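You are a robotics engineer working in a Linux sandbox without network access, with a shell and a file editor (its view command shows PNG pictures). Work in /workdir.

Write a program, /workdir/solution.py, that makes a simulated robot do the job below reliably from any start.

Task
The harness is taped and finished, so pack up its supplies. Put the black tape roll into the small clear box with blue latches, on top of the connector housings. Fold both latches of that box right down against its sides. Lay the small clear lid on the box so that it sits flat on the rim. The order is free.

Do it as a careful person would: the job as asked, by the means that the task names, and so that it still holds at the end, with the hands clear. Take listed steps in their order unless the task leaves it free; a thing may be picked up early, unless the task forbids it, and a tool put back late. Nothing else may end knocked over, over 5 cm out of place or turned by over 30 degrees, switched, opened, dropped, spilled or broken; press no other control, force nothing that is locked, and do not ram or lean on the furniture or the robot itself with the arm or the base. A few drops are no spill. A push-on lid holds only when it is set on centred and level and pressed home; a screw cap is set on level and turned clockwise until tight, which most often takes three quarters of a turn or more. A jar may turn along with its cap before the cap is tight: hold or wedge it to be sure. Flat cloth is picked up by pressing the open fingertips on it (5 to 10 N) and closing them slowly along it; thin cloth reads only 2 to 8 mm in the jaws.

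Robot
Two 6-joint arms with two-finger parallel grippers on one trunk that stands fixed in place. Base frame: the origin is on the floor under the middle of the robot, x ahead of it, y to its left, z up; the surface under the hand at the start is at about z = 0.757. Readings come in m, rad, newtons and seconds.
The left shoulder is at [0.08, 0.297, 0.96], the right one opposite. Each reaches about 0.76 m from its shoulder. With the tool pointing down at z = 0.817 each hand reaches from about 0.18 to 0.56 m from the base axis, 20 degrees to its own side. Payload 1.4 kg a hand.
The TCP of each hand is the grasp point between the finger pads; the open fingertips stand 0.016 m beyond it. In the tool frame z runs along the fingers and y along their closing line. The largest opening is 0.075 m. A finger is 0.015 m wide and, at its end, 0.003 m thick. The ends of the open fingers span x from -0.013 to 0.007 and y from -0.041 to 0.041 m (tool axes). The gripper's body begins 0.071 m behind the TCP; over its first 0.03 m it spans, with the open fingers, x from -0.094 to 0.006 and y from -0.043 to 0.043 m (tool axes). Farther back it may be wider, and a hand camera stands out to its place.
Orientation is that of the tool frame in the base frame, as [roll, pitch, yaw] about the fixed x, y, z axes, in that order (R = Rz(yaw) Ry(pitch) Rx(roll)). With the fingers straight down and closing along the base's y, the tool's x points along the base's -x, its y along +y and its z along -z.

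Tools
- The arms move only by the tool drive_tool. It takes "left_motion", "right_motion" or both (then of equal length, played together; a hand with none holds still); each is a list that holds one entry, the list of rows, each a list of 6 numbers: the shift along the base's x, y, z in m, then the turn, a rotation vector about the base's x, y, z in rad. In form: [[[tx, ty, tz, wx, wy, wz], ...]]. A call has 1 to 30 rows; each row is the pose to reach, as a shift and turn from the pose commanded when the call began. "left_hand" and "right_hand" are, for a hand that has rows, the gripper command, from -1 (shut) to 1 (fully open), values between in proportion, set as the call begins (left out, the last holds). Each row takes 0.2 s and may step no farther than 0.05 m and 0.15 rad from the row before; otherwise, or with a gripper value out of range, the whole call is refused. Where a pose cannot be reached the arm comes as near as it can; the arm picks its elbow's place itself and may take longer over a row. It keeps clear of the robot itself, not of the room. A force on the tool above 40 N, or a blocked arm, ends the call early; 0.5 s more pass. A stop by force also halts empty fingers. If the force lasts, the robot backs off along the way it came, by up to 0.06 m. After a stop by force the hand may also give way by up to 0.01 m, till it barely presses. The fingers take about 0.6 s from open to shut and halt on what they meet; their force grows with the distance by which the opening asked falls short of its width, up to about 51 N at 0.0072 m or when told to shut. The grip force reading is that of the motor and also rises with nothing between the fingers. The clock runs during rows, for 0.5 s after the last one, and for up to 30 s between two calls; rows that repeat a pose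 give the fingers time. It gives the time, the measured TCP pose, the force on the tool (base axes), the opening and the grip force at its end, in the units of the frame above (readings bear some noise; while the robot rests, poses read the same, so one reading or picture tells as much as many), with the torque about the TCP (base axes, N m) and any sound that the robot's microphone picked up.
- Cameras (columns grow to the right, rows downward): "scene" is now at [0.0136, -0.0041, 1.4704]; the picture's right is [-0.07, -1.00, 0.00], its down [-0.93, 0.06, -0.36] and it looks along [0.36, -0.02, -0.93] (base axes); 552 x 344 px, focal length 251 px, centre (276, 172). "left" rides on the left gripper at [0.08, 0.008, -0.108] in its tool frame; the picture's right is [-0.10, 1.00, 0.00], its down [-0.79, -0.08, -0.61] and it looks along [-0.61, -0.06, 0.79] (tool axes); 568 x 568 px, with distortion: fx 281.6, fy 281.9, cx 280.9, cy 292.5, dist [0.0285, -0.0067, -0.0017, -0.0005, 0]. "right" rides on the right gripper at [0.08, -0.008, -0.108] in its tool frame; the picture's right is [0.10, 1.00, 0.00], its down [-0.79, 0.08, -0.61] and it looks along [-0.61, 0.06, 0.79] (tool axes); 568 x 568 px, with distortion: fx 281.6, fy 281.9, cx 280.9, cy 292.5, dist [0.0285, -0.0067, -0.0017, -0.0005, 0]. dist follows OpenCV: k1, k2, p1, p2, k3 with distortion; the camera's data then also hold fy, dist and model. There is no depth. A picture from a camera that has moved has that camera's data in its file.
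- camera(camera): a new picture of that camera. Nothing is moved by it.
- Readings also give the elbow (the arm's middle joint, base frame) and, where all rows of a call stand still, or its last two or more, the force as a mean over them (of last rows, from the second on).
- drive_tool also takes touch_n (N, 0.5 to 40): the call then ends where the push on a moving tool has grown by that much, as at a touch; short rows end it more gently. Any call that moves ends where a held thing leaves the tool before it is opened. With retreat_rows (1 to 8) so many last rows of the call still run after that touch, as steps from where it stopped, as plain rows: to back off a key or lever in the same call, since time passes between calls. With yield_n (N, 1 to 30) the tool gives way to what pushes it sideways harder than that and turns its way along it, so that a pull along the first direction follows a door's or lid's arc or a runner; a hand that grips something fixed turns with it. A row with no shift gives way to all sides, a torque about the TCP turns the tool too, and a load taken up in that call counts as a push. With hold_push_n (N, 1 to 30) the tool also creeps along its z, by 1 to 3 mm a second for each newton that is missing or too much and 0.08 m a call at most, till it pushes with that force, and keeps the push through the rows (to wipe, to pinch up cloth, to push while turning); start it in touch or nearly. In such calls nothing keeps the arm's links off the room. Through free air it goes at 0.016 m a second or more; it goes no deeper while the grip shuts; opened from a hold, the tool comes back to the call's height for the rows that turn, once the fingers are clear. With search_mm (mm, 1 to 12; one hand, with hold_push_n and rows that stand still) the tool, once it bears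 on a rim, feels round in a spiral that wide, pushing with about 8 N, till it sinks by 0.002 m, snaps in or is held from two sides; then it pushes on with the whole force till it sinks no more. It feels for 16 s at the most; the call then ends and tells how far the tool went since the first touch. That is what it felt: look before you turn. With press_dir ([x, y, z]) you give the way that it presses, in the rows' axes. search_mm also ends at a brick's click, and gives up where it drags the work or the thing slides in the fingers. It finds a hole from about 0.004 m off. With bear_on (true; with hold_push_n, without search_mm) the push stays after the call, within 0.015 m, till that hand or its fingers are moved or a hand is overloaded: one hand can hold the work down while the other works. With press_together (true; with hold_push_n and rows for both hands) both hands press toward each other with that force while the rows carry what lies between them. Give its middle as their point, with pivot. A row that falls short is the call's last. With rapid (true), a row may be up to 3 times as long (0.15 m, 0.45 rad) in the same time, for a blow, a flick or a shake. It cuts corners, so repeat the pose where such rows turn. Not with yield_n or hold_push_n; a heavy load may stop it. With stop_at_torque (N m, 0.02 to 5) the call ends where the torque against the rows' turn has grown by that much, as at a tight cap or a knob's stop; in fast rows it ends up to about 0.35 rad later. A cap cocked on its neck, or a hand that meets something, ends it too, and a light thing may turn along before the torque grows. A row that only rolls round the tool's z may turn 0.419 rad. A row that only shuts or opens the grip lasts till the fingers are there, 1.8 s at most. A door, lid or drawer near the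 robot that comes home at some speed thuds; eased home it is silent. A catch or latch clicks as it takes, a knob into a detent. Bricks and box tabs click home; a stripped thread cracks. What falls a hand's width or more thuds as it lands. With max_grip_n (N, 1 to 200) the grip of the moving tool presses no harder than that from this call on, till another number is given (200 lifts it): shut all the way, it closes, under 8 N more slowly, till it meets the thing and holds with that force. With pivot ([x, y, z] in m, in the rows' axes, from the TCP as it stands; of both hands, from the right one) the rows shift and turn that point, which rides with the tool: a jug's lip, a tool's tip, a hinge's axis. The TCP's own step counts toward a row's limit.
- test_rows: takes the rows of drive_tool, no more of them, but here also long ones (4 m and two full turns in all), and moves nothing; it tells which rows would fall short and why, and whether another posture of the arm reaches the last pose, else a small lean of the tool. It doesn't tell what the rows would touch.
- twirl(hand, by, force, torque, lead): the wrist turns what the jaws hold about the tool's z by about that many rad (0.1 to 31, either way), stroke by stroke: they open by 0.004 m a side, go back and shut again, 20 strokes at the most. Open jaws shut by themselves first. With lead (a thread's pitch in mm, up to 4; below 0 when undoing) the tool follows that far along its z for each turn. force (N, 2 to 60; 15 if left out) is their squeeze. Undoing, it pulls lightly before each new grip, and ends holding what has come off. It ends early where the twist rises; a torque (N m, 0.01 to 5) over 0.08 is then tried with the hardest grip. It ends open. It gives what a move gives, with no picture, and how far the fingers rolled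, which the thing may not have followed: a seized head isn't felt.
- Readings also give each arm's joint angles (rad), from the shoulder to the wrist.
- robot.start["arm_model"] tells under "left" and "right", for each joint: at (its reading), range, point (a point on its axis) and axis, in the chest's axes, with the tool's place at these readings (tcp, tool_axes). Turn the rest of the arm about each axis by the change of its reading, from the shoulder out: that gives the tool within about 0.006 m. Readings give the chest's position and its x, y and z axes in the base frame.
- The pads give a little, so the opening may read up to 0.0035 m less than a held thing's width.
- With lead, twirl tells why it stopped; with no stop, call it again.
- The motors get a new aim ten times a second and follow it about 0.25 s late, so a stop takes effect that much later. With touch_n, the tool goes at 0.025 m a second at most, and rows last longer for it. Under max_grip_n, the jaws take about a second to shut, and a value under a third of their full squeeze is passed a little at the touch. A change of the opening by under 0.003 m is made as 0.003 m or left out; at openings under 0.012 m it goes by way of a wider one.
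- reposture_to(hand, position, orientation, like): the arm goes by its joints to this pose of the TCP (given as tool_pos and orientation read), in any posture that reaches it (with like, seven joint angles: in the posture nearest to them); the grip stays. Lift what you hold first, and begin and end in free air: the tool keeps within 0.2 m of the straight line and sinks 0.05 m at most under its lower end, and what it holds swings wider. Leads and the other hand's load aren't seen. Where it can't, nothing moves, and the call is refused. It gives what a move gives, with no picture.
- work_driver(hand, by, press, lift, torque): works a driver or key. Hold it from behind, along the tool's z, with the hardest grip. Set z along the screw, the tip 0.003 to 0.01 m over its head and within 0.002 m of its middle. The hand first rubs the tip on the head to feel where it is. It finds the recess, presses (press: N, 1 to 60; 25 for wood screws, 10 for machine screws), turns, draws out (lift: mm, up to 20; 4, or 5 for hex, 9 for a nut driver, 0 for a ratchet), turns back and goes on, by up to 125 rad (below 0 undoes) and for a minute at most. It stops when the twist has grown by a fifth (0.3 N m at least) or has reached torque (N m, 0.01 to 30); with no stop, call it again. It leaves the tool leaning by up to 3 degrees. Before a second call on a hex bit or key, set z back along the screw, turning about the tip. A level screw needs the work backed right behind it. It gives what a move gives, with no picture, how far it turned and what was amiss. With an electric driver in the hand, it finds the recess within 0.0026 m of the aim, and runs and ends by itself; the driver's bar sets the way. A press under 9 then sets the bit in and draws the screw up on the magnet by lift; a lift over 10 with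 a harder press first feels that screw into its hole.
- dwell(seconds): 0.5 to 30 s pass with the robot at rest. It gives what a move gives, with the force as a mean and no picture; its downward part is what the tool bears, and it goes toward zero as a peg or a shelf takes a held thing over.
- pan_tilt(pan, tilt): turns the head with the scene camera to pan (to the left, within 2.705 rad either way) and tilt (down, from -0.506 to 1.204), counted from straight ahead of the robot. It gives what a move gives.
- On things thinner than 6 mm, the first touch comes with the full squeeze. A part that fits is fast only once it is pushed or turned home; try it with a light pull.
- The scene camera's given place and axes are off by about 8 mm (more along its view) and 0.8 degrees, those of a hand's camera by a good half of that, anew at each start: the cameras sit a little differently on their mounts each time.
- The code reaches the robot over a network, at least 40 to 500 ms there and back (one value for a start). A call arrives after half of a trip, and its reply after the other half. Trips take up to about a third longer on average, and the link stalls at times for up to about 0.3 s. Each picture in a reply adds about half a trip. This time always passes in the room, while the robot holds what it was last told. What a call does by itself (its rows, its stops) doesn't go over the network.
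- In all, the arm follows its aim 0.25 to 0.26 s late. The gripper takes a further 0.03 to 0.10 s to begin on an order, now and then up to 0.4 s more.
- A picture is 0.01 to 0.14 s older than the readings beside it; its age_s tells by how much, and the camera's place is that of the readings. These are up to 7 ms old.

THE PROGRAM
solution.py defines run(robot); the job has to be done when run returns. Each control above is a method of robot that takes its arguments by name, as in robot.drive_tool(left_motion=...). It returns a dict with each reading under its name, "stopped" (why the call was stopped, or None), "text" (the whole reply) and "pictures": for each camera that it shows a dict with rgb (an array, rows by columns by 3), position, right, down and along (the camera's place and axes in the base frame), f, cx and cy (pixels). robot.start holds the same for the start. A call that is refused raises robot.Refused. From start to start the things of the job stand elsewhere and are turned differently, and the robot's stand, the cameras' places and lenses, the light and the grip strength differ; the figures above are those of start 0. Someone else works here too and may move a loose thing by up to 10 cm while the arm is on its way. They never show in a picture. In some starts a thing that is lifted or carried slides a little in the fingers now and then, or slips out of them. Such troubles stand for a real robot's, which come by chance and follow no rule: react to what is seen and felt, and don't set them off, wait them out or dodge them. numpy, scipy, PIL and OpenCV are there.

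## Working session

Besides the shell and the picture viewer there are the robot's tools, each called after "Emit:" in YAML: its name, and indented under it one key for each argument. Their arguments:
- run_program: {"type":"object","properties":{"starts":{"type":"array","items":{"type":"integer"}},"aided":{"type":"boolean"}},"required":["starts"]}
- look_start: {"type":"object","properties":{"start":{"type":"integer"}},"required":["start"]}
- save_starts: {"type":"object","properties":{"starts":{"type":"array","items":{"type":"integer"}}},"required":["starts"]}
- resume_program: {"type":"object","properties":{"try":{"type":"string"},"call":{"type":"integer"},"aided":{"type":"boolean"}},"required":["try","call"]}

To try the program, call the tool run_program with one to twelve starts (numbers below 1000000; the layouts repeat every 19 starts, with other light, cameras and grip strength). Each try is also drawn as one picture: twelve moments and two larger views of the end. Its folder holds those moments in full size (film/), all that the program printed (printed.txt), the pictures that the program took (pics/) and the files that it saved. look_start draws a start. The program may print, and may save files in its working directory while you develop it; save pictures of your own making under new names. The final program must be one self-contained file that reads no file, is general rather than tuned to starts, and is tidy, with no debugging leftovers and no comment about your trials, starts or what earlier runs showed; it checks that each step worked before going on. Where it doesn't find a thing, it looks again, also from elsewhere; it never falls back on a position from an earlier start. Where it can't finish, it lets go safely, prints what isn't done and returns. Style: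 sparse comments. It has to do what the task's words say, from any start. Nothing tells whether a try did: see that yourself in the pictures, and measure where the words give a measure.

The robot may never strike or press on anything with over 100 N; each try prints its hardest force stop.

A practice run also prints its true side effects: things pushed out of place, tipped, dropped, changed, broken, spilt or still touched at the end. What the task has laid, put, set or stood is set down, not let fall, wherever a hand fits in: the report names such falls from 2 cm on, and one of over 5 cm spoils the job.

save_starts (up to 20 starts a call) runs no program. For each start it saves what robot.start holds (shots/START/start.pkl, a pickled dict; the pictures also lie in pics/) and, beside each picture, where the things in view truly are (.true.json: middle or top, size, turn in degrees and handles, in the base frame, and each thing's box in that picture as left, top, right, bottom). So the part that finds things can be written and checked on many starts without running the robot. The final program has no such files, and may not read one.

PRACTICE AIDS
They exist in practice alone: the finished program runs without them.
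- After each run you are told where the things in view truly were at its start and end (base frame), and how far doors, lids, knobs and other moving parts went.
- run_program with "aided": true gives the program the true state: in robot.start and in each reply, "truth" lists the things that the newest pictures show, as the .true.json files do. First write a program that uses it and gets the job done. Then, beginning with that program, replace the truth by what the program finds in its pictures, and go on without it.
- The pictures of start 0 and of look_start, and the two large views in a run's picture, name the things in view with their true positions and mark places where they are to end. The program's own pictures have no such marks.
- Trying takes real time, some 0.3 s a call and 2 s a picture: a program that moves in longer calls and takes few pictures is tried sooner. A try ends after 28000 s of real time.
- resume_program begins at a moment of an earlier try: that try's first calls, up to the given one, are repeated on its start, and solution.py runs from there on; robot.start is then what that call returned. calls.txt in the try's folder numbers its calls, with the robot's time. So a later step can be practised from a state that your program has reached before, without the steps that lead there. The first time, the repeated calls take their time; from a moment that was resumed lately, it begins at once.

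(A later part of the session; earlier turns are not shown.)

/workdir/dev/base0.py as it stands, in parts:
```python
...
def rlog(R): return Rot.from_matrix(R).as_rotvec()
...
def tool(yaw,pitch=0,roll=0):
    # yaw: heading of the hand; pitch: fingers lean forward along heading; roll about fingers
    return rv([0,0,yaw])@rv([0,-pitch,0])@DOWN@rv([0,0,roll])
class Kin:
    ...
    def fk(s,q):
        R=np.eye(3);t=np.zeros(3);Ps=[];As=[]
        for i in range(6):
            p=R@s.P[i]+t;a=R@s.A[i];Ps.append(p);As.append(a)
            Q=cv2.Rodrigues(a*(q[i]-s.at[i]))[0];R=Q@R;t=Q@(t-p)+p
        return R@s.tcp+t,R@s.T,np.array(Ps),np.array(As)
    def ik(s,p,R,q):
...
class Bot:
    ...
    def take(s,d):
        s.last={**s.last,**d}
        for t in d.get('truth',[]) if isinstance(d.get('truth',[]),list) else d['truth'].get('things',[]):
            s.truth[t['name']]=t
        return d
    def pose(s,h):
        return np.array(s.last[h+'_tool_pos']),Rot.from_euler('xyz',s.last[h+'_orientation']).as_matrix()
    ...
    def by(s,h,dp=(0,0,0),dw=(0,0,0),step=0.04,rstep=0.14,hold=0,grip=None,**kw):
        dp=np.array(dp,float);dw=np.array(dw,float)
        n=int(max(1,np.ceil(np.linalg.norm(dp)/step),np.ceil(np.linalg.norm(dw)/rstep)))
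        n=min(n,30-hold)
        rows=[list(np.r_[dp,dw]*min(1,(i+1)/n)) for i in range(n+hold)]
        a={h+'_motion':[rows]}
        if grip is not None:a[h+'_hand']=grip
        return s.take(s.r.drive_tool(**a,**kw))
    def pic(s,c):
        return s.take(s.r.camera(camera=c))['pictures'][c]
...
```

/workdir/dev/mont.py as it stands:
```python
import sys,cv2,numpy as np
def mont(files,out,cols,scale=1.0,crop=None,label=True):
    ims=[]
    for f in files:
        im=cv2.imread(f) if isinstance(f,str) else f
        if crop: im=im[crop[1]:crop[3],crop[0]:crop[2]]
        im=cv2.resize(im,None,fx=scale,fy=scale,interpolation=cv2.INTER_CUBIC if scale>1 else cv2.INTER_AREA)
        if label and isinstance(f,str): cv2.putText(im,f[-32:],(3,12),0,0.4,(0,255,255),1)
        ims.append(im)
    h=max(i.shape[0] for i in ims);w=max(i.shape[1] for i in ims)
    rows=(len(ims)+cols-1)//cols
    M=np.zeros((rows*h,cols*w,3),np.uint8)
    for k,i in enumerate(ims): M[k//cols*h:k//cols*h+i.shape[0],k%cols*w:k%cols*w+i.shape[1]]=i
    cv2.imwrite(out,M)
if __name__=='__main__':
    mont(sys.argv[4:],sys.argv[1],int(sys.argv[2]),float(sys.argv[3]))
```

```bash
cd /workdir; cut -c1-220 runs/003_start0/printed.txt | head -24; P=runs/003_start0/pics; ls $P/*.png;  python3 dev/mont.py dev/a.png 4 0.85 $(ls $P/*.png | tail -n +4)
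```

```text
   TRUE small box lid {'centre': [0.388, -0.03, 0.767], 'yaw': 120.0, 'tilt': 0, 'foot_top_z': [0.757, 0.777]}
above t 6.1 [0.387, -0.033, 0.8087] [-3.14, -0.008, -2.615] F [-7.2, -7.0, 0.5] M [0.05, 0.01, 0.03] w 0.0 39.0 stop None
touch t 7.4 [0.387, -0.0338, 0.8021] [-3.14, -0.016, -2.616] F [0.4, 0.1, -1.6] M [0.0, -0.01, -0.03] w 0.0 40.1 stop stopped in row 3 (right hand): the force on the tool changed by as much as was asked; the commanded po
time: 7.4
   TRUE small box lid {'centre': [0.378, -0.128, 0.767], 'yaw': 121.0, 'tilt': 0, 'foot_top_z': [0.757, 0.777]}
up t 9.1 [0.3846, -0.0355, 0.8393] [-3.138, -0.03, -2.614] F [-6.6, -5.9, -0.8] M [0.03, -0.07, 0.04] w 0.0 39.2 stop None
above t 11.6 [0.433, -0.1078, 0.8133] [-3.141, 0.005, -2.618] F [-8.1, -3.8, 0.3] M [0.0, -0.03, 0.02] w 0.0 39.6 stop None
touch t 14.3 [0.4342, -0.1073, 0.7784] [3.142, 0.007, -2.618] F [0.2, 0.2, 0.4] M [0.02, 0.0, 0.03] w 0.0 40.0 stop stopped in row 9 (right hand): the force on the tool changed by as much as was asked; the commanded pose
time: 14.3
   TRUE small box lid {'centre': [0.378, -0.128, 0.767], 'yaw': 121.0, 'tilt': 0, 'foot_top_z': [0.757, 0.777]}
up t 15.8 [0.4311, -0.1085, 0.8081] [3.14, -0.013, -2.617] F [-0.4, 0.2, -4.0] M [0.0, -0.06, 0.03] w 0.0 39.4 stop None
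above t 17.8 [0.4192, -0.0805, 0.8142] [3.14, 0.007, -2.62] F [5.6, 3.5, -0.7] M [0.0, 0.07, 0.05] w 0.0 39.3 stop None
touch t 19.0 [0.418, -0.0812, 0.8113] [-3.142, 0.005, -2.62] F [0.3, -0.4, 0.0] M [0.03, 0.02, 0.03] w 0.0 38.6 stop stopped in row 2 (right hand): the force on the tool changed by as much as was asked; the commanded pos
time: 19.0
   TRUE small box lid {'centre': [0.378, -0.128, 0.767], 'yaw': 121.0, 'tilt': 0, 'foot_top_z': [0.757, 0.777]}
up t 20.5 [0.4172, -0.0841, 0.8483] [3.141, 0.004, -2.623] F [-0.6, -0.3, -2.3] M [0.06, -0.01, 0.02] w 0.0 39.6 stop None
above t 22.6 [0.4113, -0.0756, 0.8062] [-3.14, -0.012, -2.618] F [3.0, 1.9, 1.2] M [0.0, 0.04, 0.04] w 0.0 39.6 stop None
touch t 23.8 [0.4119, -0.0761, 0.805] [-3.14, -0.014, -2.618] F [5.6, 2.6, -1.1] M [-0.02, 0.01, -0.01] w 0.0 39.1 stop stopped in row 2 (right hand): the force on the tool changed by as much as was asked; the commanded 
time: 23.8
   TRUE small box lid {'centre': [0.378, -0.128, 0.767], 'yaw': 121.0, 'tilt': 0, 'foot_top_z': [0.757, 0.777]}
up t 25.3 [0.4074, -0.0806, 0.8366] [-3.14, -0.038, -2.621] F [2.8, 1.6, -1.9] M [0.0, 0.0, -0.07] w 0.0 39.6 stop None
down t 29.9 [0.411, -0.1785, 0.7864] [-3.136, 0.023, -2.618] F [0.5, -0.3, 1.2] M [-0.03, 0.02, -0.05] w 0.0381 0.0 stop None
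shut t 32.6 [0.4108, -0.1789, 0.7864] [3.141, 0.022, -2.62] F [-0.7, 0.6, 1.6] M [0.02, -0.01, -0.05] w 0.005 51.0 stop None
   TRUE small box lid {'centre': [0.382, -0.131, 0.767], 'yaw': 120.0, 'tilt': 0, 'foot_top_z': [0.757, 0.777]}
runs/003_start0/pics/000_left.png
runs/003_start0/pics/000_right.png
runs/003_start0/pics/000_scene.png
runs/003_start0/pics/003_right.png
runs/003_start0/pics/008_right.png
runs/003_start0/pics/014_right.png
runs/003_start0/pics/020_right.png
runs/003_start0/pics/026_right.png
runs/003_start0/pics/031_right.png
runs/003_start0/pics/033_right.png
runs/003_start0/pics/036_right.png
runs/003_start0/pics/038_right.png
runs/003_start0/pics/040_right.png
runs/003_start0/pics/043_left.png
runs/003_start0/pics/045_left.png
runs/003_start0/pics/046_scene.png
```

View /workdir/dev/a.png

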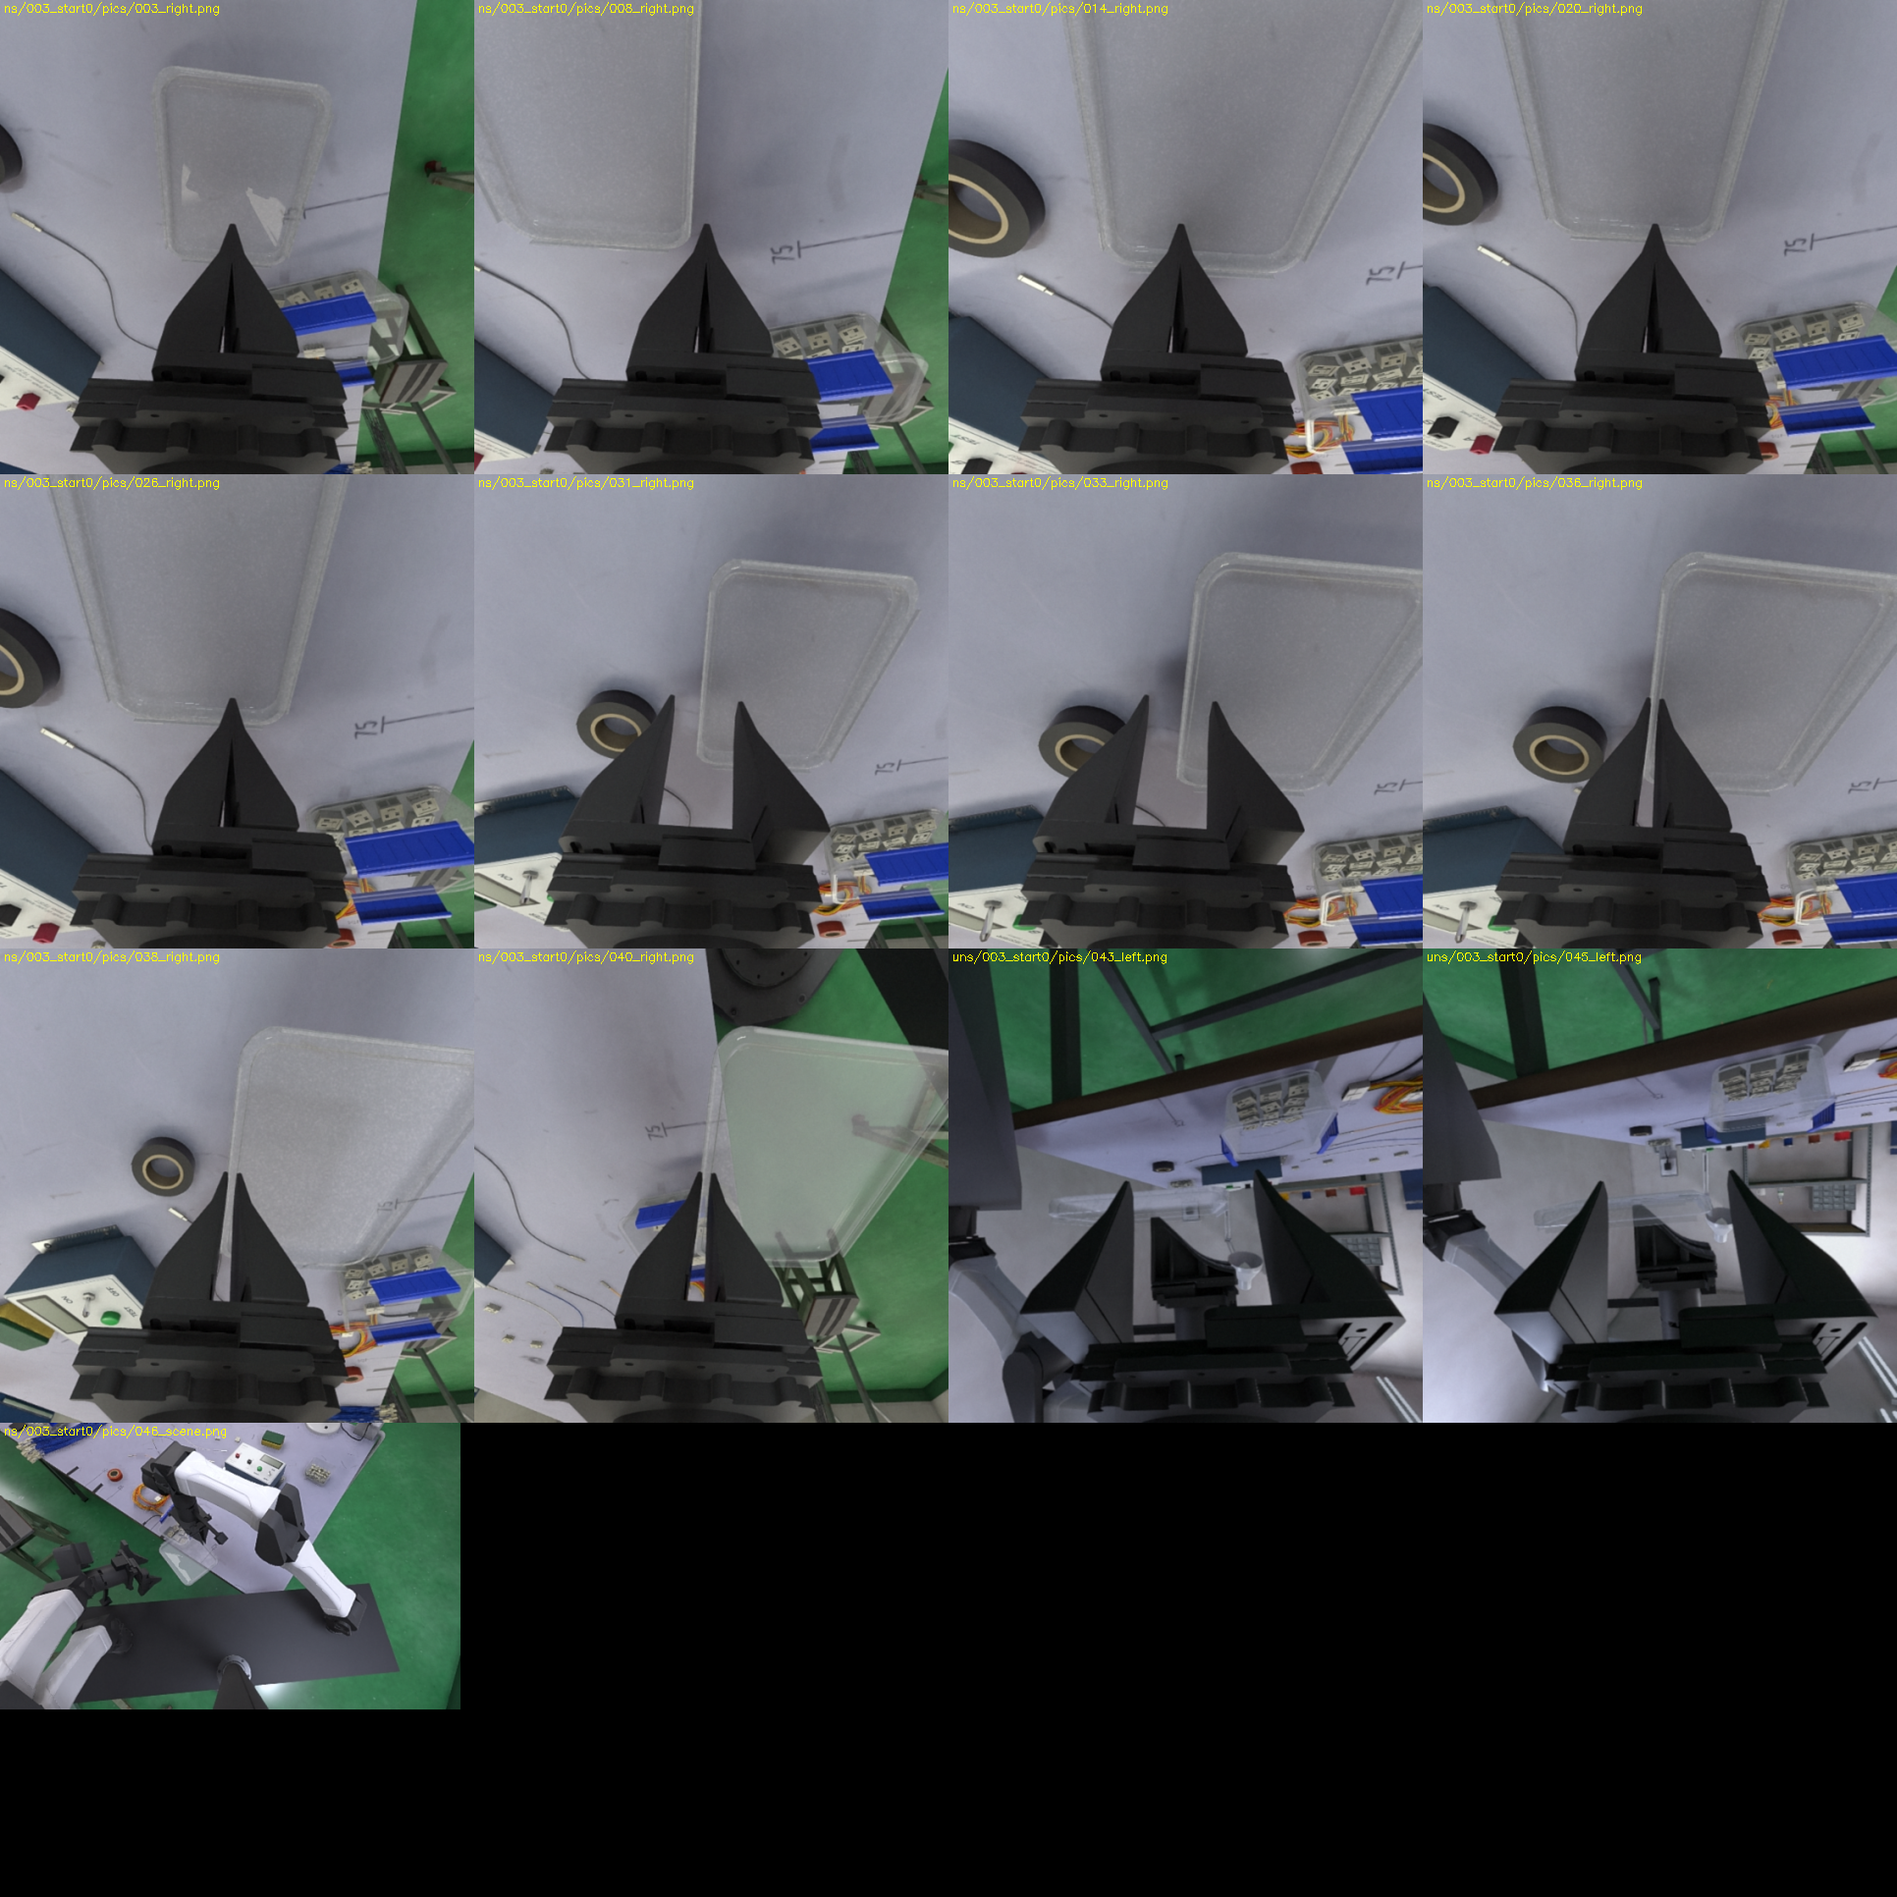

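```bash
cd /workdir; cat >> dev/base0.py <<'E'
class Bot2(Bot):
    def __init__(s,robot):
        super().__init__(robot)
        s.kin={h:Kin(robot.start['arm_model'][h],np.array(robot.start['chest position'])) for h in('left','right')}
        s.cmd={h:s.pose(h) for h in('left','right')}
        s.model=robot.start['arm_model']
    def q(s,h): return np.array(s.last[h+'_joint angles'])[[0,1,3,4,5,6]]
    def rec(s,h,tag,pic=None):
        s.log.append(dict(h=h,tag=tag,cmd=s.cmd[h],read=s.pose(h),q=s.q(h),F=s.last[h+'_force'],M=s.last[h+'_moment'],t=s.last['time'],pic=pic,truth=dict(s.truth),w=s.last[h+'_width']))
    def abs(s,h,p,R):
        s.take(s.r.reposture_to(hand=h,position=list(p),orientation=list(Rot.from_matrix(R).as_euler('xyz'))))
        s.cmd[h]=(np.array(p,float),R)
    def to(s,h,p=None,R=None,**kw):
        p0,R0=s.cmd[h]; p=p0 if p is None else np.array(p,float); R=R0 if R is None else R
        d=s.by(h,p-p0,rlog(R@R0.T),**kw); s.cmd[h]=(p,R)
        if d.get('stopped'): print('STOPPED',d['stopped'])
        return d
    def path(s,h,poses,grip=None,**kw):
        p0,R0=s.cmd[h]
        a={h+'_motion':[[list(np.r_[p-p0,rlog(R@R0.T)]) for p,R in poses]]}
        if grip is not None:a[h+'_hand']=grip
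        d=s.take(s.r.drive_tool(**a,**kw)); s.cmd[h]=poses[-1]
        if d.get('stopped'): print('STOPPED',d['stopped'])
        return d
    def save(s,name='log.pkl'):
        pickle.dump(dict(log=s.log,model=s.model,start=s.r.start),open(name,'wb'))
E
cat > dev/e3.py <<'E'
def run(robot):
    b=Bot2(robot); rng=np.random.default_rng(0)
    park={'left':([0.2,0.5,1.0],tool(0.5)),'right':([0.2,-0.5,1.0],tool(-0.5))}
    for h in park: b.abs(h,*park[h]); b.rec(h,'park')
    for pan,tilt in [(0,0.95),(0,0.75)]:
        b.take(robot.pan_tilt(pan=pan,tilt=tilt)); b.rec('left','scene',b.pic('scene'))
    box=np.array(b.truth['small parts box']['centre'])
    for h,sg in (('right',-1),('left',1)):
        k=b.kin[h]; n=0
        b.to(h,[0.35,sg*0.2,1.0],tool(0),grip=-1)
        while n<26:
            p=np.array([rng.uniform(0.3,0.6),box[1]+rng.uniform(-0.25,0.15),rng.uniform(0.89,1.0)])
            head=np.arctan2(p[1]-sg*0.3,p[0]-0.06)
            R=tool(head,rng.uniform(-0.15,0.5),rng.uniform(-1.2,1.2))
            if np.linalg.norm(p-b.cmd[h][0])>0.3 or np.linalg.norm(rlog(R@b.cmd[h][1].T))>1.5: continue
            q,e=k.ik(p,R,b.q(h))
            if e>1e-3 or min((q-k.lo).min(),(k.hi-q).min())<0.1: continue
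            b.to(h,p,R,hold=2); b.rec(h,'view',b.pic(h)); n+=1
        p=np.array([0.42,sg*0.05,0.90]);R=tool(-sg*0.5,0.1)
        b.to(h,p,R); b.rec(h,'step',b.pic(h))
        for ax in np.eye(3):
            for dlt in [2,4,6,8,12,16,20,16,12,8,4,0,-4,-8,-12,0]:
                b.to(h,p+ax*dlt*1e-3); b.rec(h,'step',b.pic(h) if dlt in(20,-12) else None)
        b.take(robot.dwell(seconds=3)); b.rec(h,'dwell')
        b.to(h,[0.3,sg*0.3,1.0],tool(0)); b.to(h,*park[h])
    b.save()
E
cat dev/base0.py dev/e3.py > solution.py
```

```text
(no output)
```

Emit:
run_program:
  starts: [0,2,17]
  aided: true

```text
start 0: the program ran to its end; ended at 287 s after 230 calls; force stops 0; side effects: none; picture: runs/004_start0/film.png
truly, at the start (base frame, m): left latch of the small parts box middle [0.498, 0.196, 0.821], turned to 180.0 degrees (shut 0.0, open 180.0); right latch of the small parts box middle [0.424, 0.094, 0.821], turned to 180.0 degrees (shut 0.0, open 180.0); insulating tape middle [0.48, -0.212, 0.766], turned 19.0 degrees; small parts box middle [0.461, 0.145, 0.785], turned -126.0 degrees; small box lid middle [0.388, -0.03, 0.767], turned 120.0 degrees; small box rim top [0.461, 0.145, 0.812], turned -126.0 degrees; connector housing middle [0.423, 0.172, 0.766], turned 141.0 degrees; connector housing middle [0.406, 0.147, 0.766], turned 162.0 degrees; connector housing middle [0.441, 0.197, 0.766], turned -125.0 degrees; connector housing middle [0.448, 0.154, 0.766], turned -107.0 degrees; connector housing middle [0.43, 0.13, 0.766], turned -27.0 degrees; connector housing middle [0.466, 0.179, 0.766], turned 123.0 degrees; connector housing middle [0.473, 0.136, 0.766], turned -126.0 degrees; connector housing middle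 [0.455, 0.112, 0.766], turned -17.0 degrees; connector housing middle [0.491, 0.161, 0.766], turned 32.0 degrees; small black harness plug middle [0.504, 0.304, 0.76], turned 137.0 degrees
truly, at the end (base frame, m): left latch of the small parts box middle [0.498, 0.196, 0.821], turned to 180.0 degrees (shut 0.0, open 180.0); right latch of the small parts box middle [0.424, 0.094, 0.821], turned to 180.0 degrees (shut 0.0, open 180.0); insulating tape middle [0.48, -0.212, 0.766], turned 19.0 degrees; small parts box middle [0.461, 0.145, 0.785], turned -126.0 degrees; small box lid middle [0.388, -0.03, 0.767], turned 120.0 degrees; small box rim top [0.461, 0.145, 0.812], turned -126.0 degrees
truly, parts that move: left latch of the small parts box turns from 0 (shut) to 180 (open) degrees: 180 at the start, 180 to 180 on the way, 180 at the end; right latch of the small parts box turns from 0 (shut) to 180 (open) degrees: 180 at the start, 180 to 180 on the way, 180 at the end; tester power switch turns from -22 (shut) to 22 (open) degrees: -22 at the start, -22 to -22 on the way, -22 at the end; test button slides from 0 (shut) to 4 (open) mm: -0 at the start, -0 to -0 on the way, -0 at the end

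start 2: the program ran to its end; ended at 231 s after 230 calls; force stops 0; side effects: none; picture: runs/004_start2/film.png
truly, at the start (base frame, m): left latch of the small parts box middle [0.535, 0.155, 0.82], turned to 180.0 degrees (shut 0.0, open 180.0); right latch of the small parts box middle [0.455, 0.057, 0.82], turned to 180.0 degrees (shut 0.0, open 180.0); insulating tape middle [0.474, -0.172, 0.765], turned 116.0 degrees; small parts box middle [0.495, 0.106, 0.784], turned -129.0 degrees; small box lid middle [0.326, -0.115, 0.767], turned 142.0 degrees; small box rim top [0.495, 0.106, 0.811], turned -129.0 degrees; connector housing middle [0.441, 0.112, 0.765], turned 159.0 degrees; connector housing middle [0.46, 0.135, 0.765], turned 137.0 degrees; connector housing middle [0.479, 0.159, 0.765], turned -129.0 degrees; connector housing middle [0.464, 0.092, 0.765], turned -31.0 degrees; connector housing middle [0.484, 0.116, 0.765], turned -110.0 degrees; connector housing middle [0.503, 0.139, 0.765], turned 119.0 degrees; connector housing middle [0.488, 0.073, 0.765], turned -20.0 degrees; connector housing middle [0.507, 0.096, 0.765], turned -130.0 degrees; connector housing middle [0.527, 0.12, 0.765], turned 29.0 degrees; connector housing middle [0.511, 0.053, 0.765], turned -153.0 degrees
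truly, at the end (base frame, m): left latch of the small parts box middle [0.535, 0.155, 0.82], turned to 180.0 degrees (shut 0.0, open 180.0); right latch of the small parts box middle [0.455, 0.057, 0.82], turned to 180.0 degrees (shut 0.0, open 180.0); insulating tape middle [0.474, -0.172, 0.765], turned 116.0 degrees; small parts box middle [0.495, 0.106, 0.784], turned -129.0 degrees; small box lid middle [0.326, -0.115, 0.767], turned 142.0 degrees; small box rim top [0.495, 0.106, 0.811], turned -129.0 degrees
truly, parts that move: left latch of the small parts box turns from 0 (shut) to 180 (open) degrees: 180 at the start, 180 to 180 on the way, 180 at the end; right latch of the small parts box turns from 0 (shut) to 180 (open) degrees: 180 at the start, 180 to 180 on the way, 180 at the end; tester power switch turns from -22 (shut) to 22 (open) degrees: -22 at the start, -22 to -22 on the way, -22 at the end; test button slides from 0 (shut) to 4 (open) mm: -0 at the start, -0 to -0 on the way, -0 at the end

start 17: the program ran to its end; ended at 273 s after 230 calls; force stops 0; side effects: none; picture: runs/004_start17/film.png
truly, at the start (base frame, m): left latch of the small parts box middle [0.527, 0.065, 0.824], turned to 180.0 degrees (shut 0.0, open 180.0); right latch of the small parts box middle [0.426, -0.01, 0.824], turned to 180.0 degrees (shut 0.0, open 180.0); insulating tape middle [0.424, -0.313, 0.77], turned -138.0 degrees; small parts box middle [0.477, 0.028, 0.788], turned -144.0 degrees; small box lid middle [0.339, -0.19, 0.77], turned -37.0 degrees; small box rim top [0.477, 0.028, 0.815], turned -144.0 degrees; connector housing middle [0.425, 0.046, 0.769], turned 145.0 degrees; connector housing middle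 [0.45, 0.064, 0.769], turned 123.0 degrees; connector housing middle [0.474, 0.082, 0.769], turned -143.0 degrees; connector housing middle [0.443, 0.022, 0.769], turned -45.0 degrees; connector housing middle [0.468, 0.04, 0.769], turned -124.0 degrees; connector housing middle [0.492, 0.058, 0.769], turned 105.0 degrees; connector housing middle [0.461, -0.003, 0.769], turned -35.0 degrees; connector housing middle [0.486, 0.015, 0.769], turned -144.0 degrees; connector housing middle [0.479, -0.027, 0.769], turned -167.0 degrees; connector housing middle [0.51, 0.033, 0.769], turned 15.0 degrees
truly, at the end (base frame, m): left latch of the small parts box middle [0.527, 0.065, 0.824], turned to 180.0 degrees (shut 0.0, open 180.0); right latch of the small parts box middle [0.426, -0.01, 0.824], turned to 180.0 degrees (shut 0.0, open 180.0); insulating tape middle [0.424, -0.313, 0.77], turned -138.0 degrees; small parts box middle [0.477, 0.028, 0.788], turned -144.0 degrees; small box lid middle [0.339, -0.19, 0.77], turned -37.0 degrees; small box rim top [0.477, 0.028, 0.815], turned -144.0 degrees; small plug housing middle [0.577, -0.566, 0.777], turned 108.0 degrees; small plug housing middle [0.575, -0.577, 0.777], turned 159.0 degrees; grey lead terminal farther from the olive bench middle [0.511, -0.284, 0.762], turned 162.0 degrees; small plug housing middle [0.575, -0.577, 0.767], turned -144.0 degrees
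truly, parts that move: left latch of the small parts box turns from 0 (shut) to 180 (open) degrees: 180 at the start, 180 to 180 on the way, 180 at the end; right latch of the small parts box turns from 0 (shut) to 180 (open) degrees: 180 at the start, 180 to 180 on the way, 180 at the end; tester power switch turns from -22 (shut) to 22 (open) degrees: -22 at the start, -22 to -22 on the way, -22 at the end; test button slides from 0 (shut) to 4 (open) mm: -0 at the start, -0 to -0 on the way, -0 at the end
```

```bash
cd /workdir; ls runs/004_start0 | head; cat runs/004_start0/printed.txt; cat > dev/an1.py <<'E'
import sys,pickle;sys.path.insert(0,'dev')
from base0 import *
np.set_printoptions(precision=1,suppress=True,linewidth=170)
D=pickle.load(open(sys.argv[1],'rb'))
for h in ['right']:
    k=Kin(D['model'][h],np.array([0,0,0.96]))
    for r in D['log']:
        if r['h']!=h or r['tag']=='scene':continue
        qc,e=k.ik(*r['cmd'],r['q']); p,R=k.fk(r['q'])[:2]
        print(r['tag'],'cmd',(r['cmd'][0])*1000,'dp',(r['read'][0]-r['cmd'][0])*1000,'dq',(r['q']-qc)*1000,'F',np.array(r['F']),'fk',(p-r['read'][0])*1000)
E
python3 dev/an1.py runs/004_start0/log.pkl
```

```text
calls.txt
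film
film.png
log.pkl
pics
printed.txt
solution.py
park cmd [ 200. -500. 1000.] dp [ 1.4 -2.6 -0.9] dq [ 4.4  8.3 -6.5 -5.4 10.1  0.4] F [ 3.1 -1.9  0.8] fk [ 0.1 -0.2  0.4]
view cmd [308.5 -55.3 963.8] dp [1.1 2.2 2.2] dq [  1.2   8.4 -18.5   9.8  -2.5   4.8] F [1.7 1.7 1.1] fk [-0.1  0.2 -0.1]
view cmd [393.1  89.3 987.8] dp [-0.8 -1.7  0.7] dq [  0.1 -26.4  46.3 -27.5   2.6   2.6] F [2.1 2.2 2.6] fk [-0.3 -0.1 -0.2]
view cmd [421.4 -25.6 900. ] dp [-0.2  2.9 -0.6] dq [ 3.7  7.1 -9.4  1.6 -2.9  6.4] F [0.  1.7 0.9] fk [-0.1  0.  -0.1]
view cmd [444.  -12.1 978.2] dp [-1.  -0.1 -8.6] dq [-0.4 20.8 -6.7 11.9 -1.9  5.5] F [ 0.4 -0.2 -2.2] fk [-0.2 -0.4  0.4]
view cmd [303.   41.  898.6] dp [ 2.4 -1.4  1.7] dq [ -4.9  -0.1  -6.1   7.3  -0.8 -11.4] F [1.6 3.4 0.2] fk [-0.3  0.3 -0.1]
view cmd [414.2  66.9 943.8] dp [-2.5  1.8  3.1] dq [ 5.4 -8.5  0.8  1.1 -2.6 -4. ] F [-3.9 -2.8 -1.5] fk [0.  0.  0.7]
view cmd [392.7   2.9 984.9] dp [ 2.8  4.2 -4.2] dq [  1.1  21.1 -12.7  -5.3  -5.7   2.8] F [3.8 4.3 1.2] fk [-0.7 -0.  -0.7]
view cmd [ 471.4 -102.4  975. ] dp [-1.2  0.5 -5. ] dq [ 3.   9.4  1.   2.7  1.8 -3.6] F [3.2 1.3 0.1] fk [ 0.1 -0.   0.4]
view cmd [414.5  25.2 999.3] dp [-1.3  3.7  4.5] dq [  4.5   6.6 -30.1  14.2  -2.9  14.7] F [-6.  -4.8 -3.6] fk [ 0.1 -0.3  0.3]
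view cmd [417.4 -75.5 942.4] dp [-2.9  3.5 -3.2] dq [ 9.2  8.1 -1.5  1.3 -2.2 10.2] F [-0.6  0.3 -1.7] fk [0.2 0.3 0.3]
view cmd [475.9 -55.9 992.7] dp [-1.5  2.4  4. ] dq [ 4.8 -8.8 -0.6 -1.2 -1.5 -4.4] F [-6.3 -3.5 -2.7] fk [ 0.2 -0.4  0.3]
view cmd [322.1  -6.4 953.2] dp [ 0.3 -0.4 -4.7] dq [-1.5  9.9  4.5 -5.3 -0.9 -3. ] F [4.3 3.6 1.8] fk [ 0.1 -0.  -0.1]
view cmd [435.6  52.9 915.6] dp [-1.9 -2.1  3.5] dq [  1.7 -20.6  24.1  -6.3   6.    4.3] F [-5.9 -3.8 -1.5] fk [-0.2  0.3 -0.3]
view cmd [482.  -28.4 902.9] dp [1.1 0.8 5. ] dq [  1.1   3.1 -26.8  15.2   1.8  -5.1] F [-6.6 -4.  -1.6] fk [-0.1 -0.1  0.3]
view cmd [402.1  16.3 950. ] dp [ 0.8 -1.  -5.3] dq [-4.3 10.8  3.9 -2.3 -0.8  8.2] F [3.7 2.6 1.5] fk [ 0.  -0.4 -0.4]
view cmd [444.9 -31.9 996.9] dp [ 0.7  1.4 -6.4] dq [  2.7  18.1  -4.1  -0.9  -0.3 -11.1] F [4.1 2.3 1.5] fk [-0.3  0.1 -0.5]
view cmd [344.2   7.3 970.4] dp [1.3 2.4 2.5] dq [ -1.  -11.5   7.8 -17.4  -5.5   7.5] F [0.6 0.4 1.1] fk [ 0.1 -0.2  0.6]
view cmd [349.2 170.7 929.1] dp [-0.6 -0.7  5.8] dq [  0.8 -18.7  14.   -3.3   5.1  12.2] F [-3.1 -4.6 -0.6] fk [-0.1 -0.1 -0.1]
view cmd [335.1  -6.1 978.7] dp [-1.1  0.5 -3.8] dq [  4.7  -0.8  14.7 -12.8   1.3  -5.1] F [4.  3.2 2.4] fk [-0.2  0.4  0.3]
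view cmd [346.  -14.7 939.9] dp [-0.4 -0.8 -2.8] dq [ 2.2 10.8 -6.5 10.4  9.2 10.5] F [3.5 1.8 0.7] fk [ 0.   0.1 -0. ]
view cmd [396.7 -43.1 999.1] dp [-3.2  1.3 -2.1] dq [ 5.4 -6.5 13.8 -6.  -2.6  5.9] F [-2.2 -0.5 -1.5] fk [-0.  -0.2  0.6]
view cmd [322.6  46.8 926. ] dp [ 0.4 -1.9 -1.5] dq [ -1.5 -11.8  24.  -17.    3.1  -2.1] F [-1.6 -3.6 -1.8] fk [-0.4 -0.1  0.1]
view cmd [472.7  64.8 917.8] dp [ 0.7 -2.7  6.5] dq [  -4.5 -105.5  188.3  -99.     1.9   -4. ] F [-7.2 -5.9 -1.3] fk [ 0.1 -0.4 -0.4]
view cmd [363.7 -53.  903.8] dp [ 3.1  0.6 -3.2] dq [ -5.8  21.1 -18.7   7.6  -2.7   4.5] F [4.6 2.2 0.2] fk [ 0.  -0.1  0.4]
view cmd [300.1 147.8 923.1] dp [-0.8 -0.6  3.2] dq [  1.  -16.2  19.7  -9.4   3.6  11.1] F [-3.4 -6.8 -2.7] fk [-0.1 -0.3 -0.5]
view cmd [ 401.9 -104.9  943.1] dp [ 1.7  0.9 -2.6] dq [ -0.7  16.1 -13.    6.3   2.8   2.4] F [3.8 2.8 1.5] fk [-0.  -0.6  0.1]
step cmd [420. -50. 900.] dp [-0.5  0.8  1.6] dq [  3.4 -14.1  17.4 -15.2   4.1  -2.2] F [-5.8 -3.  -2.2] fk [ 0.2 -0.1 -0.1]
step cmd [422. -50. 900.] dp [-1.9  0.5  2.3] dq [  5.8 -20.5  24.9 -16.3   4.4  -1.8] F [-9.7 -7.2 -2.7] fk [0.  0.3 0.1]
step cmd [424. -50. 900.] dp [-0.7  1.1  2.4] dq [  4.2 -15.6  15.9 -12.2   4.6   0.6] F [-7.1 -4.5 -1.8] fk [ 0.  -0.2  0.2]
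step cmd [426. -50. 900.] dp [-0.2  0.8  2.2] dq [  3.6 -14.6  16.7 -13.9   4.9   3. ] F [-6.1 -3.6 -1.1] fk [-0.2  0.  -0.2]
step cmd [428. -50. 900.] dp [-0.5  0.6  2.3] dq [  4.  -17.6  21.5 -17.6   5.1   5.3] F [-6.5 -3.3 -1.8] fk [-0.1  0.4 -0.2]
step cmd [432. -50. 900.] dp [-1.   1.4  3.3] dq [  5.7 -17.6  17.  -12.2   5.6   8. ] F [-5.9 -3.5 -1.7] fk [-0.2  0.2 -0. ]
step cmd [436. -50. 900.] dp [-1.3  1.3  2.2] dq [  4.3 -20.   24.6 -19.2   6.1   9.6] F [-6.3 -2.8 -1.7] fk [ 0.6 -0.2  0.3]
step cmd [440. -50. 900.] dp [-1.3  1.   2.3] dq [  3.8 -21.5  27.4 -19.5   6.5   9.1] F [-7.5 -4.3 -1.6] fk [ 0.4 -0.3  0.2]
step cmd [436. -50. 900.] dp [-0.3 -0.5 -2.6] dq [ 1.2 -1.6 12.8 -9.   6.   4.6] F [4.1 4.2 0.8] fk [-0.2 -0.1  0.1]
step cmd [432. -50. 900.] dp [ 0.3 -1.3 -5.6] dq [-0.4 14.8 -2.7  1.9  5.5  1.1] F [5.4 3.2 0.3] fk [-0.4  0.  -0.1]
step cmd [428. -50. 900.] dp [ 1.3 -2.4 -4.6] dq [-3.1 14.6 -5.1  2.3  5.1 -3.6] F [5.7 3.6 1.4] fk [-0.2  0.3 -0.4]
step cmd [424. -50. 900.] dp [ 1.7 -2.8 -4.9] dq [-5.8 13.9 -4.1  1.1  4.7 -4.3] F [6.8 4.5 0.8] fk [ 0.1 -0.2  0. ]
step cmd [420. -50. 900.] dp [ 2.4 -2.7 -4.1] dq [-5.6 15.3 -9.5  5.   4.2 -6.1] F [6.  3.7 0.9] fk [-0.3 -0.  -0. ]
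step cmd [416. -50. 900.] dp [ 1.4 -2.4 -4.5] dq [-3.5 14.4 -6.   3.4  5.7 -6. ] F [-2.  -1.8 -0.3] fk [-0.  0. -0.]
step cmd [412. -50. 900.] dp [ 1.7 -2.8 -5.2] dq [-4.5 15.9 -6.5  3.2  3.2 -6.9] F [6.4 4.4 1.3] fk [-0.3  0.4  0.2]
step cmd [408. -50. 900.] dp [ 0.6 -1.8 -4.8] dq [-2.5 14.  -4.9  2.5  2.7 -2.9] F [9.  5.8 0.7] fk [0.1 0.3 0.3]
step cmd [420. -50. 900.] dp [-0.6  2.6  6.4] dq [  6.4 -17.1   4.5  -4.4   4.2   5.8] F [-6.7 -4.4 -2.2] fk [-0.  -0.2 -0.4]
step cmd [420. -48. 900.] dp [-0.3  1.   3.2] dq [  2.8 -11.3   7.2  -4.    3.8   2.3] F [-8.2 -5.1 -1.2] fk [-0.2 -0.5 -0.2]
step cmd [420. -46. 900.] dp [0.8 0.8 2.3] dq [ 1.3 -7.5  2.  -5.7  3.4  0.8] F [-5.2 -3.1 -1.9] fk [ 0.3 -0.   0.3]
step cmd [420. -44. 900.] dp [0.8 0.  3.1] dq [ 1.8 -7.7  0.9 -1.4  3.1 -2.7] F [-4.9 -4.4 -0.6] fk [-0.5  0.4 -0.1]
step cmd [420. -42. 900.] dp [ 1.5 -1.   3.1] dq [-1.7 -8.9  2.8 -3.1  2.7 -6.1] F [-4.7 -3.8 -1.4] fk [-0.2  0.1 -0. ]
step cmd [420. -38. 900.] dp [ 1.6 -1.7  2.7] dq [ -3.6 -11.6   8.1  -5.7   2.   -6. ] F [-7.8 -7.6 -1.4] fk [-0.3 -0.1  0.2]
step cmd [420. -34. 900.] dp [ 1.8 -2.4  3. ] dq [ -5.5 -11.9   8.6  -7.    1.3  -7.8] F [-6.6 -6.  -1.9] fk [ 0.2  0.1 -0.1]
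step cmd [420. -30. 900.] dp [ 0.7 -1.7  3.9] dq [ -3.3 -15.6  10.   -5.7   0.7  -5.6] F [-7.3 -5.5 -2.1] fk [0.3 0.2 0.4]
step cmd [420. -34. 900.] dp [-0.2  0.5 -0.1] dq [ 1.5 -2.2  4.1 -3.3  1.4  1.2] F [3.2 1.6 1. ] fk [-0.1 -0.1  0. ]
step cmd [420. -38. 900.] dp [-2.1  1.  -5.3] dq [ 5.4 11.2  2.4 -2.   2.   6. ] F [6.2 4.8 0.9] fk [ 0.1  0.4 -0.1]
step cmd [420. -42. 900.] dp [-2.4  1.3 -6.1] dq [ 6.3 12.2  4.6 -3.   2.6  7.8] F [8.4 7.  1.1] fk [-0.1  0.2 -0.2]
step cmd [420. -46. 900.] dp [-2.1  0.9 -5.4] dq [ 5.3 12.5  0.1 -0.8  3.3  7.8] F [2.7 2.8 0.3] fk [0.4 0.5 0.1]
step cmd [420. -50. 900.] dp [-1.6  0.9 -5.5] dq [ 5.3 13.5 -1.9  0.2  4.   7.8] F [4.7 4.5 1.4] fk [0.1 0.5 0.3]
step cmd [420. -54. 900.] dp [-1.5  1.1 -4.8] dq [ 5.4 15.2 -4.   3.7  4.7  5.9] F [ 3.9  2.5 -0.1] fk [-0.2 -0.1 -0.5]
step cmd [420. -58. 900.] dp [-2.1  2.4 -4.4] dq [ 8.6 13.5 -6.6  5.   5.4 10.1] F [8.7 7.5 1.6] fk [-0.1  0.1  0.4]
step cmd [420. -62. 900.] dp [-2.4  2.  -4.5] dq [ 8.9 10.7 -0.7  2.1  6.1 10.3] F [7.4 5.  0.8] fk [-0.2  0.2  0.3]
step cmd [420. -50. 900.] dp [ 2.1 -3.2  4.7] dq [ -5.7 -17.1  11.4  -6.3   4.1  -4.2] F [-5.2 -4.7 -0.5] fk [-0.5  0.2 -0.4]
step cmd [420. -50. 902.] dp [ 1.  -3.4  2.3] dq [ -5.7 -16.9  18.9 -11.    4.1  -4.2] F [-4.4 -3.7 -1.9] fk [-0.   0.   0.1]
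step cmd [420. -50. 904.] dp [ 1.8 -2.5  2.7] dq [ -5.7 -14.   12.1  -8.1   4.1  -4.2] F [-5.5 -4.2 -2. ] fk [-0.1 -0.4  0.2]
step cmd [420. -50. 906.] dp [ 1.  -2.2  1.8] dq [ -3.6 -10.1   9.3  -6.2   4.1  -4.2] F [-4.1 -4.9 -1.9] fk [0.2 0.  0.1]
step cmd [420. -50. 908.] dp [ 1.5 -1.6  2.7] dq [ -3.6 -10.3   5.5  -5.3   4.1  -4.2] F [-3.9 -4.5 -1.9] fk [ 0.3 -0.2  0.2]
step cmd [420. -50. 912.] dp [ 1.5 -1.9  2.8] dq [-3.6 -7.9  1.4 -0.6  4.1 -4.2] F [-7.6 -6.2 -2.4] fk [ 0.  -0.   0.2]
step cmd [420. -50. 916.] dp [ 1.7 -1.9  2. ] dq [-3.6 -8.7  6.6 -5.   4.1 -4.2] F [-5.  -4.1 -2.1] fk [-0.3 -0.1 -0. ]
step cmd [420. -50. 920.] dp [ 1.8 -2.   3.6] dq [ -3.6 -10.    1.8  -2.9   4.1  -4.2] F [-5.3 -3.6 -1.6] fk [0.1 0.3 0.1]
step cmd [420. -50. 916.] dp [ 3.2 -0.9  6.8] dq [ -3.6  -8.7 -14.2   5.7   4.1  -4.2] F [0.6 0.  1.8] fk [-0.   0.1  0.3]
step cmd [420. -50. 912.] dp [ 1.9 -1.8  5.3] dq [-3.6 -7.9 -8.5  6.2  4.1 -4.2] F [ 1.8 -0.1  1.2] fk [0.1 0.2 0.1]
step cmd [420. -50. 908.] dp [ 1.4 -2.   3. ] dq [-3.6 -7.5 -1.2  3.5  4.1 -4.2] F [1.1 0.4 1.9] fk [-0.2 -0.2  0.5]
step cmd [420. -50. 904.] dp [ 0.3 -2.8  1. ] dq [-3.6 -7.2  6.5 -1.4  4.1 -4.2] F [2.4 1.3 0.8] fk [0.4 0.3 0.5]
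step cmd [420. -50. 900.] dp [ 1.5 -1.7  2.4] dq [-1.6 -7.5  2.1 -1.7  4.1 -4.2] F [2.7 1.8 1.7] fk [-0.3  0.6  0.2]
step cmd [420. -50. 896.] dp [ 1.3 -1.5  3. ] dq [-1.6 -6.  -2.7  1.6  4.1 -4.2] F [1.9 0.7 1.2] fk [0.1 0.5 0.2]
step cmd [420. -50. 892.] dp [ 1.1 -2.   1.7] dq [-1.6 -6.8  3.7 -1.   4.1 -4.2] F [-5.6 -3.  -0.2] fk [-0.4  0.5  0.3]
step cmd [420. -50. 888.] dp [ 1.9 -1.3  3.1] dq [-1.6 -7.9  0.7 -0.9  4.1 -4.2] F [-1.2 -0.5  1.5] fk [-0.5  0.3  0. ]
step cmd [420. -50. 900.] dp [-0.7 -2.8 -3.2] dq [ -1.6  -5.   22.3 -11.2   4.1  -2.1] F [-3.1 -3.5 -2.7] fk [-0.6  0.1 -0.1]
dwell cmd [420. -50. 900.] dp [-0.7 -2.8 -3.1] dq [ -1.6  -5.   22.3 -11.2   4.1  -4.1] F [-1.9 -2.3 -1.1] fk [-0.6  0.  -0.2]
```

```bash
cd /workdir; P=runs/004_start2/pics; python3 dev/mont.py dev/a.png 4 0.8 $(ls $P/*.png | tail -n +4 | head -12)
```

```text
(no output)
```

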